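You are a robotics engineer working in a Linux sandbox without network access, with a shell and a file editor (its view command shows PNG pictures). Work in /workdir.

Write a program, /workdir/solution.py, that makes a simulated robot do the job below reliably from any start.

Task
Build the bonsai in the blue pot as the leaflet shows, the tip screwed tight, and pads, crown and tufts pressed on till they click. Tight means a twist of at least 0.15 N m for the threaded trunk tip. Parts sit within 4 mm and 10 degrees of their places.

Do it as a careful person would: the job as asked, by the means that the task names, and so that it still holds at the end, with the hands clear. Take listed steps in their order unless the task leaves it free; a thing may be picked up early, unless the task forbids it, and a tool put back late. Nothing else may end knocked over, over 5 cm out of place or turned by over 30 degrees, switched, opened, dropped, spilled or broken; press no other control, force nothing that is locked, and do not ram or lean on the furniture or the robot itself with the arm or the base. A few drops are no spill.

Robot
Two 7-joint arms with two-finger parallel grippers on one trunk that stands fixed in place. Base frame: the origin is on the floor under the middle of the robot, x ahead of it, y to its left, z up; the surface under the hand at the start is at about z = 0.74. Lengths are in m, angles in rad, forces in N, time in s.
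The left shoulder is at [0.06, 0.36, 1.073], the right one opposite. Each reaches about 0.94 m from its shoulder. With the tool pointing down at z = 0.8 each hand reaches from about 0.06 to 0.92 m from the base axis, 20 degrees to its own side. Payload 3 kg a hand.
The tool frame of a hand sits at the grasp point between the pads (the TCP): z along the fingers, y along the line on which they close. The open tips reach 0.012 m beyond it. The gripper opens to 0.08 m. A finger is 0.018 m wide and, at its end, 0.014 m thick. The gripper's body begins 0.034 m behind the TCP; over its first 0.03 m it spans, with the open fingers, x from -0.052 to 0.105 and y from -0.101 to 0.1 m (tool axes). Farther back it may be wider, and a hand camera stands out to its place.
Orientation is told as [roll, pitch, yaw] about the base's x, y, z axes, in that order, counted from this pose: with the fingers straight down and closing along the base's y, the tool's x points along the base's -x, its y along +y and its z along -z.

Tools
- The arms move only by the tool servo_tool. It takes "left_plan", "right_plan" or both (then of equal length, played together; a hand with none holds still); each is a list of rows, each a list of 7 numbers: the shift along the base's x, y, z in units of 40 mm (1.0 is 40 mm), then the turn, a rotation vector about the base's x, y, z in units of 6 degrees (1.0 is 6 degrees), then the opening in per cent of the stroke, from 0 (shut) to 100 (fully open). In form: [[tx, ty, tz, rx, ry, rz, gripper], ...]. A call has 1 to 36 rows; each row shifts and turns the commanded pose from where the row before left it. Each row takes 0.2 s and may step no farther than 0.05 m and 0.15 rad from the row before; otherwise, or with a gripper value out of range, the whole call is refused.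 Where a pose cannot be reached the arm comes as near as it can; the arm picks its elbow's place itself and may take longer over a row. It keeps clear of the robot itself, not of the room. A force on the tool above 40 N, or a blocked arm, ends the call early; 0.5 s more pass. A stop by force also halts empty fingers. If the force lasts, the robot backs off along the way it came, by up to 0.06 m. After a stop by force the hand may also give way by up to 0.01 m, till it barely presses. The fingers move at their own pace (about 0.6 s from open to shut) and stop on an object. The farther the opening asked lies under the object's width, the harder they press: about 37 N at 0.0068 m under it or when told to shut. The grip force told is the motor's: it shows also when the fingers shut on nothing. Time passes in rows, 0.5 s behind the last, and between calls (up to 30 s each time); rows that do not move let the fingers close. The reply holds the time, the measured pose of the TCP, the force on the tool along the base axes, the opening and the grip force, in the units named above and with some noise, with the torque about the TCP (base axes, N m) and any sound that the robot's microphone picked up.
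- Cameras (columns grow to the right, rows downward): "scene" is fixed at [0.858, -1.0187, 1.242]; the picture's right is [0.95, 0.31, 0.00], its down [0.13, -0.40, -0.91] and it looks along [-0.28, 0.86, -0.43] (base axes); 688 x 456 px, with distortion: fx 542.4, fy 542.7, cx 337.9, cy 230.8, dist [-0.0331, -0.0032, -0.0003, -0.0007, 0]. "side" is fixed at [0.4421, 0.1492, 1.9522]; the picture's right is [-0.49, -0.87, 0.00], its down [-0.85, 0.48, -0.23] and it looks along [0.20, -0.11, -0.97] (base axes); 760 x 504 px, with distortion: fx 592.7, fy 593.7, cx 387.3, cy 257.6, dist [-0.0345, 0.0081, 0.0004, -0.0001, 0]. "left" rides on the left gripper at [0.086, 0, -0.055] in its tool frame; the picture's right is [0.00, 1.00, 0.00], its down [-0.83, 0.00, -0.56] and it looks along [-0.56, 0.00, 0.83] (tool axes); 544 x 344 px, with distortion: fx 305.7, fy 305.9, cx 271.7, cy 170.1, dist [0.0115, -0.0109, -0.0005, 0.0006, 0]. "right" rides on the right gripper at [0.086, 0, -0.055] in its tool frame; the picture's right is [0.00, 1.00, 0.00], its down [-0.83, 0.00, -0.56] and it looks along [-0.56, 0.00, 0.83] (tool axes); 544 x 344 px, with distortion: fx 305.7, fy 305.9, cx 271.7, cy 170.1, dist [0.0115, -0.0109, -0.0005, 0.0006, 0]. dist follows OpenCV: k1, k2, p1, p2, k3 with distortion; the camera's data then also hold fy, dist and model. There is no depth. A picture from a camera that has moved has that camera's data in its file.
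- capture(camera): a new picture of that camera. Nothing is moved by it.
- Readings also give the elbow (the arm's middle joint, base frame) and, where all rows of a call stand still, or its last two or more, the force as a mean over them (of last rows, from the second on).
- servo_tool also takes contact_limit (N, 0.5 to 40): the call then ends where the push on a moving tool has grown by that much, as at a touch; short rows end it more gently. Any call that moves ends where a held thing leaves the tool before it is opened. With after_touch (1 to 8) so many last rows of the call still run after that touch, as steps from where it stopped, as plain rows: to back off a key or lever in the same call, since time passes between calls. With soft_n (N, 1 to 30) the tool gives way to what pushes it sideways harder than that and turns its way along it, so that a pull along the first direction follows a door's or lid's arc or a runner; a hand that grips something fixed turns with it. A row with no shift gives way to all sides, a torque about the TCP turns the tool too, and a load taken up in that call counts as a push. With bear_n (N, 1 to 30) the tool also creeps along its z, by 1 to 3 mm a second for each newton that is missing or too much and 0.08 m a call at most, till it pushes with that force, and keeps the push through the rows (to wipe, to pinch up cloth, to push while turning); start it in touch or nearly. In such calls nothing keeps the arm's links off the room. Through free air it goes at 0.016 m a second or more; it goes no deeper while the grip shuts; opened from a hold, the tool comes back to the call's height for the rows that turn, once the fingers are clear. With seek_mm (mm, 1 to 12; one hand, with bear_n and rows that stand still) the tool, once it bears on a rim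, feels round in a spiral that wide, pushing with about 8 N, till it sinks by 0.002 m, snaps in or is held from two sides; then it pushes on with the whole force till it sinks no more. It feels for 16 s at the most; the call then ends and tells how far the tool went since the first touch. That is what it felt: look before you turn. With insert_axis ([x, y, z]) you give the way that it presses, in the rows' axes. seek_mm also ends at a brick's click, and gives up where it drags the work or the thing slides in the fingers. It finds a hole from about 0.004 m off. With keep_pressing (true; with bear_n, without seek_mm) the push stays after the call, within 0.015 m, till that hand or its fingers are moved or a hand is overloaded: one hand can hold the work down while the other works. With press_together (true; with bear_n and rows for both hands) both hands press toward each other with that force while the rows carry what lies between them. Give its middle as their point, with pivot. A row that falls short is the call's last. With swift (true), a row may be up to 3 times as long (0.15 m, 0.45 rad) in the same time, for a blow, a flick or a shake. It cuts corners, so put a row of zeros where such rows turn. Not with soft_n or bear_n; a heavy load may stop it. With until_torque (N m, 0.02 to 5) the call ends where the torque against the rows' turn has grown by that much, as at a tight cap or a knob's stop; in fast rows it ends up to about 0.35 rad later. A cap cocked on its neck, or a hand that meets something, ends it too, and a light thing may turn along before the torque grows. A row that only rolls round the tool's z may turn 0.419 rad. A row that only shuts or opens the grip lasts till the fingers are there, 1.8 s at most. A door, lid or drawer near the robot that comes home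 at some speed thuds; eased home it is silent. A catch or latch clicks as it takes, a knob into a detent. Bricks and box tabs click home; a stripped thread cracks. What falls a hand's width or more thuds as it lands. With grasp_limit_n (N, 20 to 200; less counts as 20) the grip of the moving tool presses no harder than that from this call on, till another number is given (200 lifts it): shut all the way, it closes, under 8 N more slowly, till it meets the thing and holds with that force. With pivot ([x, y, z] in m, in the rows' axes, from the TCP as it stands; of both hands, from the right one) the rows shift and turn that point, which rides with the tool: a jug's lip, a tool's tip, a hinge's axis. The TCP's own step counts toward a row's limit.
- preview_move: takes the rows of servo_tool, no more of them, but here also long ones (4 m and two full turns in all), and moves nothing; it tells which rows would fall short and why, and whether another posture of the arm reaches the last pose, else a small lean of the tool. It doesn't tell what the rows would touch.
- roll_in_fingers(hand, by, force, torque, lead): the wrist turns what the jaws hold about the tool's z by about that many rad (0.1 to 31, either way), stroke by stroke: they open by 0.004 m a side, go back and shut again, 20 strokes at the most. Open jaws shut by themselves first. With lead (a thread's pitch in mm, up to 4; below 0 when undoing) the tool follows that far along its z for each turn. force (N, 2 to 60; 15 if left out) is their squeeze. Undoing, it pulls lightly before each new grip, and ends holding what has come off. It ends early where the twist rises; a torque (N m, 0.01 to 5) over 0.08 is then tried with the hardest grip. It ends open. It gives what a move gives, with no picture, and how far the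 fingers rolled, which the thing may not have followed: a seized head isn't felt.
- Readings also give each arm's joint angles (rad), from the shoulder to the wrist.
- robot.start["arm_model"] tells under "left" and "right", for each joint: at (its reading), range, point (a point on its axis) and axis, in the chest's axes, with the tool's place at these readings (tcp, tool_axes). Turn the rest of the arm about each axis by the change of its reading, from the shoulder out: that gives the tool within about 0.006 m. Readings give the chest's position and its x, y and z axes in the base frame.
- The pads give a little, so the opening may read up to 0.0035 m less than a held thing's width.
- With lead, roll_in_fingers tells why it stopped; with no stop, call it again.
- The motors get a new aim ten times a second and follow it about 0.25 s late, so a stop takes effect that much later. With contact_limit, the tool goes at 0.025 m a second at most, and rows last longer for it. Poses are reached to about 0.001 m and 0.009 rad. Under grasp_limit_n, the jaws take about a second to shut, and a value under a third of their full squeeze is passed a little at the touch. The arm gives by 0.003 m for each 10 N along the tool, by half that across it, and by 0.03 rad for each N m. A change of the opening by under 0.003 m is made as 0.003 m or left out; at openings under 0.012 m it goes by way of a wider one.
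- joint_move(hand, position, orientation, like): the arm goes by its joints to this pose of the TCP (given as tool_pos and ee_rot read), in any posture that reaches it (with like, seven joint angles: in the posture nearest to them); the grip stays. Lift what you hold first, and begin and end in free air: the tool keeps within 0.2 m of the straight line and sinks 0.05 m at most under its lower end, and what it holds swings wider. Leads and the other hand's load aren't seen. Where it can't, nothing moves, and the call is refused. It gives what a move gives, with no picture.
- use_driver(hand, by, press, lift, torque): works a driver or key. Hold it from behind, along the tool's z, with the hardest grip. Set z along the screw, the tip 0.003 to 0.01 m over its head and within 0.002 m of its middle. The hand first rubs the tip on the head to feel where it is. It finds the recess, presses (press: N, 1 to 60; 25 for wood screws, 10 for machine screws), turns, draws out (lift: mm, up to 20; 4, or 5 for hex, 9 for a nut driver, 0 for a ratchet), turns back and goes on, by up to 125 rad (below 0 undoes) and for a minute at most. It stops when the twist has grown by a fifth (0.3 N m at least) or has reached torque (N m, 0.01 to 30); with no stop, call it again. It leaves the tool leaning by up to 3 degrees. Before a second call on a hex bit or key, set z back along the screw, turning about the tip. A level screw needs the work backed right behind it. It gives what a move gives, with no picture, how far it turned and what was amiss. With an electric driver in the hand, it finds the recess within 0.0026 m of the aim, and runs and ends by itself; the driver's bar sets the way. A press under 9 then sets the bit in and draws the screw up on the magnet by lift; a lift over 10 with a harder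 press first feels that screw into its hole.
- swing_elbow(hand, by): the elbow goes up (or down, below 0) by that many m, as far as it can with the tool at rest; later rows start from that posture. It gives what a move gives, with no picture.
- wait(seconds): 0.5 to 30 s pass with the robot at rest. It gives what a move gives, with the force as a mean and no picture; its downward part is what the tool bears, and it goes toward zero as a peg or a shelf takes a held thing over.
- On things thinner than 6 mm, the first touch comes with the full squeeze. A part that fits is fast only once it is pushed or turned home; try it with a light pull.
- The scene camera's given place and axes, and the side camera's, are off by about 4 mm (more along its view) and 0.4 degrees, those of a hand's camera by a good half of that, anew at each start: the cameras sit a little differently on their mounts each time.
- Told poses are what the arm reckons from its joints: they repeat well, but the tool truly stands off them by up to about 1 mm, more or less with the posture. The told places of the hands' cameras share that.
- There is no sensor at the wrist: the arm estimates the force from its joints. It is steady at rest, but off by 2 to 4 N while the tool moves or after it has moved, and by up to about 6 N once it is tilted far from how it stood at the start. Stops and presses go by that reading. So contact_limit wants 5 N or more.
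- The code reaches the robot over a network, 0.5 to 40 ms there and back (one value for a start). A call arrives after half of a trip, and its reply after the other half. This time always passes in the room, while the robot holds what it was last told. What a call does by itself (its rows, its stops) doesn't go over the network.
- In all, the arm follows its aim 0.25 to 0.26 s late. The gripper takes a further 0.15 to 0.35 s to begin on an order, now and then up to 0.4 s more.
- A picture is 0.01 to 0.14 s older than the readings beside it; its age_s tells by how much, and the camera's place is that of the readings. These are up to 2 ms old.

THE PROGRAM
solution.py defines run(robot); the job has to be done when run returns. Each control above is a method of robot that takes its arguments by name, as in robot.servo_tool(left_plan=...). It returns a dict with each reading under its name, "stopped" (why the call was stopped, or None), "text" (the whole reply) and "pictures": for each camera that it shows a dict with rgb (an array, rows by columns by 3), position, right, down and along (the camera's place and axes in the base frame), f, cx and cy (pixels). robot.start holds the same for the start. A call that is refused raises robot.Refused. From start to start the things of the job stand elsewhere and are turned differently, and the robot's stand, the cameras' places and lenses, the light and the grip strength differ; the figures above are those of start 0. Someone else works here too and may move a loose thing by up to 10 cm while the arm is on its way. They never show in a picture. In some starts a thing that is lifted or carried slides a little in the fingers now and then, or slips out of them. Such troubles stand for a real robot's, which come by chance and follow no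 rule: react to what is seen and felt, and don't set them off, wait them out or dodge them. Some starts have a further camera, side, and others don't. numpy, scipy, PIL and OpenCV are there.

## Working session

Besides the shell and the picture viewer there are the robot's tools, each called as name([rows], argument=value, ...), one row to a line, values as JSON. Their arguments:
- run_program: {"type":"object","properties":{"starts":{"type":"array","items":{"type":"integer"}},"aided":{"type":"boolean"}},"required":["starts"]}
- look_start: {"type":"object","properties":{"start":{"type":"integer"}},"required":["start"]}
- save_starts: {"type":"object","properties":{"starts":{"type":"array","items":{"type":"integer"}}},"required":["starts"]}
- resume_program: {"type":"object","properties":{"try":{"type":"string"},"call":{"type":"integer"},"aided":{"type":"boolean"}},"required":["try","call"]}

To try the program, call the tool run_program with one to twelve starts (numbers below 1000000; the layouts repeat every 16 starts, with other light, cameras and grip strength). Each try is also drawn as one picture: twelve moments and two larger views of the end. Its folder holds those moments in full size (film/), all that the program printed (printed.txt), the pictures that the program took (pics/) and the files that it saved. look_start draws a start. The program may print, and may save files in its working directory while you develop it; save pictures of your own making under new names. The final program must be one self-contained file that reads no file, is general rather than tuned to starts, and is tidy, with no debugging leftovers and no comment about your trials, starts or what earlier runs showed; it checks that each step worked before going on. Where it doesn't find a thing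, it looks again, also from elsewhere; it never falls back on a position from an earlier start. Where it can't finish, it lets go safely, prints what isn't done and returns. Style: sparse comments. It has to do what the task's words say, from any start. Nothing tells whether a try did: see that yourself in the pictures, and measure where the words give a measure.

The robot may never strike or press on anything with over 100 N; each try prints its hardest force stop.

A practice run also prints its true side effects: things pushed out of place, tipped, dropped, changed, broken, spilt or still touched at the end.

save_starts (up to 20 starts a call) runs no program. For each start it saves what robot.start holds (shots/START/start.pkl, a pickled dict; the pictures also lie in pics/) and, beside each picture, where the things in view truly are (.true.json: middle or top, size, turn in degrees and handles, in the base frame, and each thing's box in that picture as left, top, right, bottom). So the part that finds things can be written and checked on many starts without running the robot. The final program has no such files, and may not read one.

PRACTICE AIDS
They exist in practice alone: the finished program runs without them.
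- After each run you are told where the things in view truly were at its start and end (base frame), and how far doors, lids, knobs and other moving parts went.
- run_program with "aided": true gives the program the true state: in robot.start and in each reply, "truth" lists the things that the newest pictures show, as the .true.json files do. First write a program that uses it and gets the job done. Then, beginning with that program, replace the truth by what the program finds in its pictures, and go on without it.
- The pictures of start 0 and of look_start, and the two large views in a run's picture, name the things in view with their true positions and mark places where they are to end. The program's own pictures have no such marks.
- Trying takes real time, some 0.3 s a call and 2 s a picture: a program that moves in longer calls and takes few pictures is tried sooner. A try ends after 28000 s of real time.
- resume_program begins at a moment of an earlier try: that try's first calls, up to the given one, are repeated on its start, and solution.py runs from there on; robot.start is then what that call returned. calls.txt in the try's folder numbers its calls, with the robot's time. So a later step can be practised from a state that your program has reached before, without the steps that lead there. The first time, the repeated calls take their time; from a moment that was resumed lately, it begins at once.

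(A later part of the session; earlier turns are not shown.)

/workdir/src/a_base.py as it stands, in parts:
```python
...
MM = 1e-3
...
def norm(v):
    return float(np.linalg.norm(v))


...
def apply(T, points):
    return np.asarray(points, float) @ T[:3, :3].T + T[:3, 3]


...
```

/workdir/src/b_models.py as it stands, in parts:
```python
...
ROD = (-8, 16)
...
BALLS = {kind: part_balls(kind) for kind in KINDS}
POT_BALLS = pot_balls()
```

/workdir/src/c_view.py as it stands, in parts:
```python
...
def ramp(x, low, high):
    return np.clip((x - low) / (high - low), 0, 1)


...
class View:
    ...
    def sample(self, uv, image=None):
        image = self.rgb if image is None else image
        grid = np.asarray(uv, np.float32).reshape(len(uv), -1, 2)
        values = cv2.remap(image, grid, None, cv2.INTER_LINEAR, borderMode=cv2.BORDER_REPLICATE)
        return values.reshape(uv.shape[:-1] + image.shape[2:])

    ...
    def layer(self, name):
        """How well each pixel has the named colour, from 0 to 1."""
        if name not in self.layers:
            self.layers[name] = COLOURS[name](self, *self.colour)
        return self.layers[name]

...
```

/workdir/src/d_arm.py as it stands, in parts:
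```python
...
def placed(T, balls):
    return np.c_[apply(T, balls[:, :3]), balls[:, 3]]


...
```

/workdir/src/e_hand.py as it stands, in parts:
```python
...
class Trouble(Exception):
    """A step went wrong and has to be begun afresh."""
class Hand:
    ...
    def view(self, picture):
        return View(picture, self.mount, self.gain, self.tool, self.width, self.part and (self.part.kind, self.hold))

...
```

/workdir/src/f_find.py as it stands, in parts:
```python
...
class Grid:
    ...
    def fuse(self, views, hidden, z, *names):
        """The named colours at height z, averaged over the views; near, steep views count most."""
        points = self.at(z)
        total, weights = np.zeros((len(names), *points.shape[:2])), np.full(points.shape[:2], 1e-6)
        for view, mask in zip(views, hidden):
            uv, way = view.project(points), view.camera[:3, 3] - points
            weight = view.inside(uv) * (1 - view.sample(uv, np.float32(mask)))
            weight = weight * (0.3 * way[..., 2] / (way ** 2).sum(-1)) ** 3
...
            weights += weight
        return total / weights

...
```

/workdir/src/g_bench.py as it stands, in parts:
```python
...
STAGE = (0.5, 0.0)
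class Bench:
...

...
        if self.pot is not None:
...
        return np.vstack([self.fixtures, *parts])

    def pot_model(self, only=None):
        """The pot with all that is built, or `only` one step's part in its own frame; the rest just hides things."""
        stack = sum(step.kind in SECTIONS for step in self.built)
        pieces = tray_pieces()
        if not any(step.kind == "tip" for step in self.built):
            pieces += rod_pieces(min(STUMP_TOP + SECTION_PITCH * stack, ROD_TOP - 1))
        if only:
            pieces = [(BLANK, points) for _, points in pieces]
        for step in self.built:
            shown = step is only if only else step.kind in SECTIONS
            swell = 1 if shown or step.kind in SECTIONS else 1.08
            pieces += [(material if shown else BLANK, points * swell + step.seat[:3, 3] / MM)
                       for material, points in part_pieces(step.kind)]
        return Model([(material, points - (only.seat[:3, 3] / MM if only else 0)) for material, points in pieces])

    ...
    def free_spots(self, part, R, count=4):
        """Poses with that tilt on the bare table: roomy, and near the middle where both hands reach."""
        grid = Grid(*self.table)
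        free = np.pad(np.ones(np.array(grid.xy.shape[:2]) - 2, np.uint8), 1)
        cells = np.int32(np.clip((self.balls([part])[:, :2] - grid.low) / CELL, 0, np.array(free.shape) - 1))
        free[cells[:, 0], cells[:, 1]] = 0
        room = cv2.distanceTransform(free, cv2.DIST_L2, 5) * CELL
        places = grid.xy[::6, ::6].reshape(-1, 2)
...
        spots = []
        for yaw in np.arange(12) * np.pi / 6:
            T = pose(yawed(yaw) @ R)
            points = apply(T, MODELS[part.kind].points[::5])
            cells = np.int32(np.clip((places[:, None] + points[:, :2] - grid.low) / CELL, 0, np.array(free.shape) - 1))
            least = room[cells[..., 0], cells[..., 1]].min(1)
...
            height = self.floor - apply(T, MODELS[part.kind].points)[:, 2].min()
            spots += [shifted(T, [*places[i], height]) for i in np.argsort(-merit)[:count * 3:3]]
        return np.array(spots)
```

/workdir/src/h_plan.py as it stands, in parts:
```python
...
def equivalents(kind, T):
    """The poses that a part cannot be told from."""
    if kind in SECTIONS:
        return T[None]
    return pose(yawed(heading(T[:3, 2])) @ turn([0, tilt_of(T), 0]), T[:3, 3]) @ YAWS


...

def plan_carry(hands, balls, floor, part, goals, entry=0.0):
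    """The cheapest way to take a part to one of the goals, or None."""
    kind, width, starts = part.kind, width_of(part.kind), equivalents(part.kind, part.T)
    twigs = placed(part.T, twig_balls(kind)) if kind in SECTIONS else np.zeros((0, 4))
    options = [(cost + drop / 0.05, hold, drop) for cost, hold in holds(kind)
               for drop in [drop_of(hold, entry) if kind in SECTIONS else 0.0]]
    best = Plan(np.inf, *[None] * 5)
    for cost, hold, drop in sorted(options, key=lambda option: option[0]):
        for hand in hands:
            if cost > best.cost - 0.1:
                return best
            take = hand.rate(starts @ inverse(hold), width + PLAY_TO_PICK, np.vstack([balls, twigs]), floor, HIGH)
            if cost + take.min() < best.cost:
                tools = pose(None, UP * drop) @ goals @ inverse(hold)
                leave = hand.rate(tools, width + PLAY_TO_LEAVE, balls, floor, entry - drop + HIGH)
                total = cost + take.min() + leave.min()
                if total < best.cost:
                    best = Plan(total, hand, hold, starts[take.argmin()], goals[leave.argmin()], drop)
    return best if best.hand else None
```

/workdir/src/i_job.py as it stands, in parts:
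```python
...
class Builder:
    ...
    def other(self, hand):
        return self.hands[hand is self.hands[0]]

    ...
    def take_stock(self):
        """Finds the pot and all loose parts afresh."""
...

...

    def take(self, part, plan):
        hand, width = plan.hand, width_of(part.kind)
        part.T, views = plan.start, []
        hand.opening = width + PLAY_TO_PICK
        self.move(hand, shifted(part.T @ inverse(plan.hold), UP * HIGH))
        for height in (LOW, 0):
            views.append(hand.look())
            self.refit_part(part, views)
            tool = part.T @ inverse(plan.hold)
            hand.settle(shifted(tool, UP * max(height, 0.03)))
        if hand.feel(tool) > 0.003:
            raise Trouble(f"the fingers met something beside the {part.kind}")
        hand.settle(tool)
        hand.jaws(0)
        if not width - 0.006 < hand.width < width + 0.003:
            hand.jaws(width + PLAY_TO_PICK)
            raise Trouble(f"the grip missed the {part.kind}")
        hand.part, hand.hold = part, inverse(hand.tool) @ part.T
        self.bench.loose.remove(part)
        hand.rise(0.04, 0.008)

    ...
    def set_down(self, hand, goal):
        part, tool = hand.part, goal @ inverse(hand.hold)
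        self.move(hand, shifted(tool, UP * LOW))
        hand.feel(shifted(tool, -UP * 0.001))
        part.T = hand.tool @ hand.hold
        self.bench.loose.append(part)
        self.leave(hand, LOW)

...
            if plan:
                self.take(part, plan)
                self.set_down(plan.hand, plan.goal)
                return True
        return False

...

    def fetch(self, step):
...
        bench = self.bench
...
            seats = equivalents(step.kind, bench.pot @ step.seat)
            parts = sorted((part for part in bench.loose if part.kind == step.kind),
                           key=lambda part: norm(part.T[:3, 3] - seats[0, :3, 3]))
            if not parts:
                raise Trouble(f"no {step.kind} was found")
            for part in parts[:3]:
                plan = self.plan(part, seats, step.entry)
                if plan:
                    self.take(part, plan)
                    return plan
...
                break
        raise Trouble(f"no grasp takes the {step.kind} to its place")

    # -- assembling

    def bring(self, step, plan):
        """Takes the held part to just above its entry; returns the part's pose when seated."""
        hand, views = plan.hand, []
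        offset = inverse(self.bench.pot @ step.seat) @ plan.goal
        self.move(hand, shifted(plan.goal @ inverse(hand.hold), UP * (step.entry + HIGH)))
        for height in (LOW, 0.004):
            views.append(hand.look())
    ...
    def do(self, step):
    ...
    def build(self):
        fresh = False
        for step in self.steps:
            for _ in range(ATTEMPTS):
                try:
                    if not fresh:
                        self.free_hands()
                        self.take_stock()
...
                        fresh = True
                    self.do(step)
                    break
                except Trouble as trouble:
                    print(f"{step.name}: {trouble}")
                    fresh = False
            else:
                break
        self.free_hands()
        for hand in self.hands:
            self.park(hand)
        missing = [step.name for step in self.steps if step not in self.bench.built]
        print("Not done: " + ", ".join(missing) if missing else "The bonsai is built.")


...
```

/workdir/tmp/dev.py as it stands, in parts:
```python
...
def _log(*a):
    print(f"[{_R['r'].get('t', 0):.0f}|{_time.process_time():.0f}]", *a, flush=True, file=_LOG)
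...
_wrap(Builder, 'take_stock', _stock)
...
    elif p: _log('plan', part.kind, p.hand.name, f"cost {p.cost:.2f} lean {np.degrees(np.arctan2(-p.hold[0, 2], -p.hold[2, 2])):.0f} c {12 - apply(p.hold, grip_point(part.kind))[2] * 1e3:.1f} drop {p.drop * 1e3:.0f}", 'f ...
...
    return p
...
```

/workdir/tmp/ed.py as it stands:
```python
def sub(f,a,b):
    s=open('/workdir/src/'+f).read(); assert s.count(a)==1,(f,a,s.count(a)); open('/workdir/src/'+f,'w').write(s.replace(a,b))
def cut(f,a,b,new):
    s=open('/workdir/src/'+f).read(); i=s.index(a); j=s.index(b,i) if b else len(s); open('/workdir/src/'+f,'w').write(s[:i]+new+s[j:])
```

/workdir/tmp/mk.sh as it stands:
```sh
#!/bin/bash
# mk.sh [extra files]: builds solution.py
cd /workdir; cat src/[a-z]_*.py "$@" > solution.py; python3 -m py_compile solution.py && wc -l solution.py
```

View /workdir/tmp/a.png

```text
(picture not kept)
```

```bash
cd /workdir/tmp; python3 - <<'EOF'
from ed import *
sub('f_find.py','''            total += [weight * view.sample(uv, view.layer(name)) for name in names]
''','''            for layer, name in zip(total, names):
                layer += weight * view.sample(uv, view.layer(name))
''')
cut('g_bench.py','    def balls(self','    def pot_model','''    def balls(self, without=(), built=None):
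        """All obstacles but the given loose parts; `built` looks ahead to a later stage."""
        parts = [placed(part.T, BALLS[part.kind]) for part in self.loose if part not in without]
        if self.pot is not None:
            parts += [placed(self.pot @ step.seat, BALLS[step.kind]) for step in built or self.built]
            parts.append(placed(self.pot, POT_BALLS))
        return np.vstack([self.fixtures, *parts])

''')
sub('g_bench.py','self.balls(part)[:, :2]','self.balls([part])[:, :2]')
sub('g_bench.py','''        places = grid.xy[::6, ::6].reshape(-1, 2)
''','''        places = grid.xy[::6, ::6].reshape(-1, 2)
        under_tree = ramp(np.linalg.norm(places - apply(self.pot, np.r_[ROD, 0] * MM)[:2], axis=1), 0.24, 0.16)
''')
sub('g_bench.py','''            merit = np.minimum(least, 0.05) - 0.1 * np.linalg.norm(places - STAGE, axis=1) - (least < 0.018)
''','''            merit = np.minimum(least, 0.05) - (least < 0.018) - 0.1 * (np.linalg.norm(places - STAGE, axis=1) + under_tree)
''')
sub('h_plan.py','def plan_carry(hands, obstacles, floor','def plan_carry(hands, balls, floor')
sub('h_plan.py','for hand, balls in zip(hands, obstacles):','for hand in hands:')
cut('i_job.py','    def plan(self','    def take(','''    def plan(self, part, goals, entry=0.0, balls=None):
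        balls = self.bench.balls([part]) if balls is None else balls
        return plan_carry(self.hands, balls, self.bench.floor, part, goals, entry)

''')
cut('i_job.py','    def fetch(self','    # -- assembling','''    def move_aside(self, part):
        """Takes a part to a free spot, upright if it can; tells whether it did."""
        for R in (np.eye(3), part.T[:3, :3]):
            plan = self.plan(part, self.bench.free_spots(part, R))
            if plan:
                self.take(part, plan)
                self.set_down(plan.hand, plan.goal)
                return True
        return False

    def make_room(self):
        """Moves aside the parts that the growing tree would hem in."""
        bench, last = self.bench, {step.kind: i for i, step in enumerate(self.steps)}
        for part in [part for part in bench.loose if norm(part.T[:3, 3] - bench.pot[:3, 3]) < 0.3]:
            turn_ = last[part.kind]
            gone = [part] + [other for other in bench.loose if last[other.kind] < turn_]
            step = self.steps[turn_]
            if step not in bench.built and not self.plan(part, equivalents(part.kind, bench.pot @ step.seat), step.entry,
                                                         bench.balls(gone, self.steps[:turn_])):
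                self.move_aside(part)

    def fetch(self, step):
        """Picks up a part for the step, moving it or its neighbours aside where one grasp won't do."""
        bench = self.bench
        for _ in range(4):
            seats = equivalents(step.kind, bench.pot @ step.seat)
            parts = sorted((part for part in bench.loose if part.kind == step.kind),
                           key=lambda part: norm(part.T[:3, 3] - seats[0, :3, 3]))
            if not parts:
                raise Trouble(f"no {step.kind} was found")
            for part in parts[:3]:
                plan = self.plan(part, seats, step.entry)
                if plan:
                    self.take(part, plan)
                    return plan
            around = sorted(bench.loose, key=lambda part: norm(part.T[:3, 3] - parts[0].T[:3, 3]))
            if not any(map(self.move_aside, around[:3])):
                break
        raise Trouble(f"no grasp takes the {step.kind} to its place")

''')
sub('i_job.py','''                        self.take_stock()
''','''                        self.take_stock()
                        self.make_room()
''')
s=open('dev.py').read()
s=s.replace("def _plan(f, self, part, goals, entry=0.0):\n    p = f(self, part, goals, entry)\n    if p: _log('plan'","def _plan(f, self, part, goals, entry=0.0, balls=None):\n    p = f(self, part, goals, entry, balls)\n    if p and balls is not None: pass\n    elif p: _log('plan'")
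s=s.replace("else: _log('no plan', part.kind)","else: _log('no plan', part.kind, (part.T[:2, 3] * 1e3), 'ahead' * (balls is not None))")
open('dev.py','w').write(s)
EOF
./mk.sh tmp/dev.py
```

```text
1658 solution.py
```

run_program(starts=[7,3])

```text
start 7: the program ran to its end; ended at 1481 s after 699 calls; force stops 0; side effects: none; picture: runs/021_start7/film.png
truly, at the start (base frame, m): glazed pot middle [0.591, 0.015, 0.839], turned -89.0 degrees; large rock middle [0.396, 0.103, 0.76], turned -67.0 degrees; medium rock middle [0.449, 0.036, 0.755], turned -103.0 degrees; small rock middle [0.444, -0.059, 0.753], turned -47.0 degrees; thickest trunk section middle [0.446, 0.329, 0.768], turned -176.0 degrees; thick trunk section middle [0.419, 0.521, 0.759], turned 131.0 degrees; medium trunk section middle [0.415, 0.209, 0.767], turned -94.0 degrees; thin trunk section middle [0.678, 0.39, 0.759], turned 104.0 degrees; thinnest trunk section middle [0.539, 0.241, 0.768], turned 7.0 degrees; blossom tuft middle [0.385, -0.054, 0.75], turned -159.0 degrees; blossom tuft middle [0.754, 0.061, 0.75], turned 133.0 degrees; foliage pad middle [0.382, 0.023, 0.75], turned -76.0 degrees; foliage pad middle [0.411, -0.137, 0.75], turned -92.0 degrees; foliage pad middle [0.585, -0.2, 0.75], turned 57.0 degrees; foliage pad middle [0.748, -0.184, 0.75], turned 63.0 degrees; foliage pad middle [0.395, -0.392, 0.75], turned -96.0 degrees
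truly, at the end (base frame, m): glazed pot middle [0.592, 0.016, 0.839], turned -89.0 degrees; large rock middle [0.558, -0.05, 0.797], turned 107.0 degrees; medium rock middle [0.62, -0.059, 0.792], turned 147.0 degrees; small rock middle [0.555, 0.087, 0.79], turned -116.0 degrees; thickest trunk section middle [0.611, 0.07, 0.817], turned -90.0 degrees; thick trunk section middle [0.614, -0.019, 0.843], turned -89.0 degrees; medium trunk section middle [0.638, 0.028, 0.869], turned -87.0 degrees; thin trunk section middle [0.609, 0.047, 0.895], turned -89.0 degrees; thinnest trunk section middle [0.606, 0.004, 0.921], turned -89.0 degrees; blossom tuft middle [0.552, -0.008, 0.796], turned -149.0 degrees; blossom tuft middle [0.551, 0.052, 0.796], turned -67.0 degrees; foliage pad middle [0.382, 0.023, 0.75], turned -76.0 degrees; foliage pad middle [0.411, -0.137, 0.75], turned -92.0 degrees; foliage pad middle [0.585, -0.2, 0.75], turned 57.0 degrees; foliage pad middle [0.696, -0.201, 0.75], turned -61.0 degrees; foliage pad middle [0.395, -0.392, 0.75], turned -96.0 degrees
tip: no grasp takes the tip to its place
tip: no grasp takes the tip to its place
tip: no grasp takes the tip to its place
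tip: no grasp takes the tip to its place
tip: no grasp takes the tip to its place
Not done: tip, pad on the red section, pad on the red section, pad on the yellow section, pad on the yellow section, pad on the blue section, pad on the blue section, pad on the white section, pad on the orange section, crown on the tip

start 3: the program ran to its end; ended at 1284 s after 498 calls; force stops 0; side effects: none; picture: runs/021_start3/film.png
truly, at the start (base frame, m): glazed pot middle [0.695, 0.02, 0.839], turned -90.0 degrees; large rock middle [0.525, 0.0, 0.76], turned -59.0 degrees; medium rock middle [0.873, -0.017, 0.755], turned 90.0 degrees; small rock middle [0.813, -0.119, 0.753], turned -165.0 degrees; thickest trunk section middle [0.591, 0.277, 0.766], turned 19.0 degrees; thick trunk section middle [0.683, 0.53, 0.755], turned -11.0 degrees; medium trunk section middle [0.484, 0.104, 0.756], turned 102.0 degrees; thin trunk section middle [0.789, 0.277, 0.759], turned 161.0 degrees; thinnest trunk section middle [0.701, 0.175, 0.768], turned -14.0 degrees; blossom tuft middle [0.469, -0.082, 0.75], turned 69.0 degrees; blossom tuft middle [0.576, 0.08, 0.75], turned -85.0 degrees; foliage pad middle [0.504, -0.42, 0.75], turned -44.0 degrees; foliage pad middle [0.501, -0.3, 0.75], turned 81.0 degrees; foliage pad middle [0.629, -0.32, 0.75], turned 78.0 degrees; foliage pad middle [0.685, -0.197, 0.75], turned -66.0 degrees; foliage pad middle [0.816, -0.023, 0.75], turned -178.0 degrees
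truly, at the end (base frame, m): glazed pot middle [0.695, 0.02, 0.839], turned -90.0 degrees; large rock middle [0.66, -0.045, 0.797], turned 17.0 degrees; medium rock middle [0.873, -0.017, 0.755], turned 90.0 degrees; small rock middle [0.484, -0.008, 0.753], turned 100.0 degrees; thickest trunk section middle [0.591, 0.277, 0.766], turned 19.0 degrees; thick trunk section middle [0.683, 0.53, 0.755], turned -11.0 degrees; medium trunk section middle [0.484, 0.104, 0.756], turned 102.0 degrees; thin trunk section middle [0.789, 0.277, 0.759], turned 161.0 degrees; thinnest trunk section middle [0.588, -0.224, 0.759], turned -90.0 degrees; blossom tuft middle [0.469, -0.082, 0.75], turned 69.0 degrees; blossom tuft middle [0.576, 0.08, 0.75], turned -85.0 degrees; foliage pad middle [0.504, -0.42, 0.75], turned -44.0 degrees; foliage pad middle [0.501, -0.3, 0.75], turned 81.0 degrees; foliage pad middle [0.629, -0.32, 0.75], turned 78.0 degrees; foliage pad middle [0.681, -0.219, 0.75], turned -104.0 degrees; foliage pad middle [0.816, -0.023, 0.75], turned -178.0 degrees
medium rock: no grasp takes the medium rock to its place
medium rock: no grasp takes the medium rock to its place
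medium rock: no grasp takes the medium rock to its place
medium rock: no grasp takes the medium rock to its place
medium rock: no grasp takes the medium rock to its place
Not done: medium rock, small rock, tuft, tuft, red section, yellow section, blue section, white section, orange section, tip, pad on the red section, pad on the red section, pad on the yellow section, pad on the yellow section, pad on the blue section, pad on the blue section, pad on the white section, pad on the orange section, crown on the tip
```

```bash
cd /workdir/tmp; cat > only_stock.py <<'EOF'
def _run(robot):
    b = Builder(robot); b.take_stock()
EOF
./mk.sh tmp/dev.py tmp/only_stock.py; grep -h "plan\|!!!" ../runs/021_start7/log.txt | cut -c1-100 | head -8;  grep -h "plan\|!!!" ../runs/021_start3/log.txt | cut -c1-100 | head -20
```

```text
1660 solution.py
[92|17] no plan tip [716.6 110.5] ahead
[92|20] no plan tip [716.6 110.5] 
[92|23] no plan tip [716.6 110.5] 
[92|28] plan large rock right cost 0.20 lean -0 c 9.5 drop 0 from [396.7 103.4 764.3] z[0.0, -0.0, -
[136|29]   took large rock w 0.0331 hold vs plan [0.6 0.3 0.2]mm [-0.2  0.3  0.1]deg
[153|31] plan medium rock left cost 0.29 lean -0 c 7.0 drop 0 from [447.2  36.  762.8] z[0.0, -0.0, 
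[176|31]   took medium rock w 0.025 hold vs plan [-0.1  0.4  0.2]mm [-0.1  0.3 -0.1]deg
[191|35] plan small rock left cost 0.68 lean -0 c 4.5 drop 0 from [442.5 -58.2 763.3] z[-0.0, -0.0, 
[90|19] no plan pad [815. -25.] ahead
[90|23] no plan pad [815. -25.] 
[90|27] no plan pad [815. -25.] 
[90|38] no plan medium rock [873.6 -16.6] ahead
[90|42] no plan medium rock [873.6 -16.6] 
[90|46] no plan medium rock [873.6 -16.6] 
[90|47] plan large rock left cost 0.20 lean -0 c 9.5 drop 0 from [525.5  -1.7 761.4] z[-0.0, 0.0, -1
[137|47]   took large rock w 0.0351 hold vs plan [0.1 0.4 0.2]mm [ 0.3 -0.1 -0.1]deg
[150|52] no plan medium rock [873.6 -16.6] 
[150|56] no plan medium rock [873.6 -16.6] 
[150|61] no plan medium rock [873.6 -16.6] 
[150|65] no plan pad [815. -25.] 
[150|69] no plan pad [815. -25.] 
[150|70] plan small rock right cost 0.26 lean -15 c 9.5 drop 0 from [ 812.9 -119.   755.3] z[0.26, 0
[195|71]   took small rock w 0.0194 hold vs plan [ 0.1 -0.1  0.2]mm [0.1 0.1 0.2]deg
[208|75] no plan medium rock [873.6 -16.6] 
[208|79] no plan medium rock [873.6 -16.6] 
[208|83] no plan medium rock [873.6 -16.6] 
[208|87] no plan pad [815. -25.] 
[208|91] no plan pad [815. -25.] 
```

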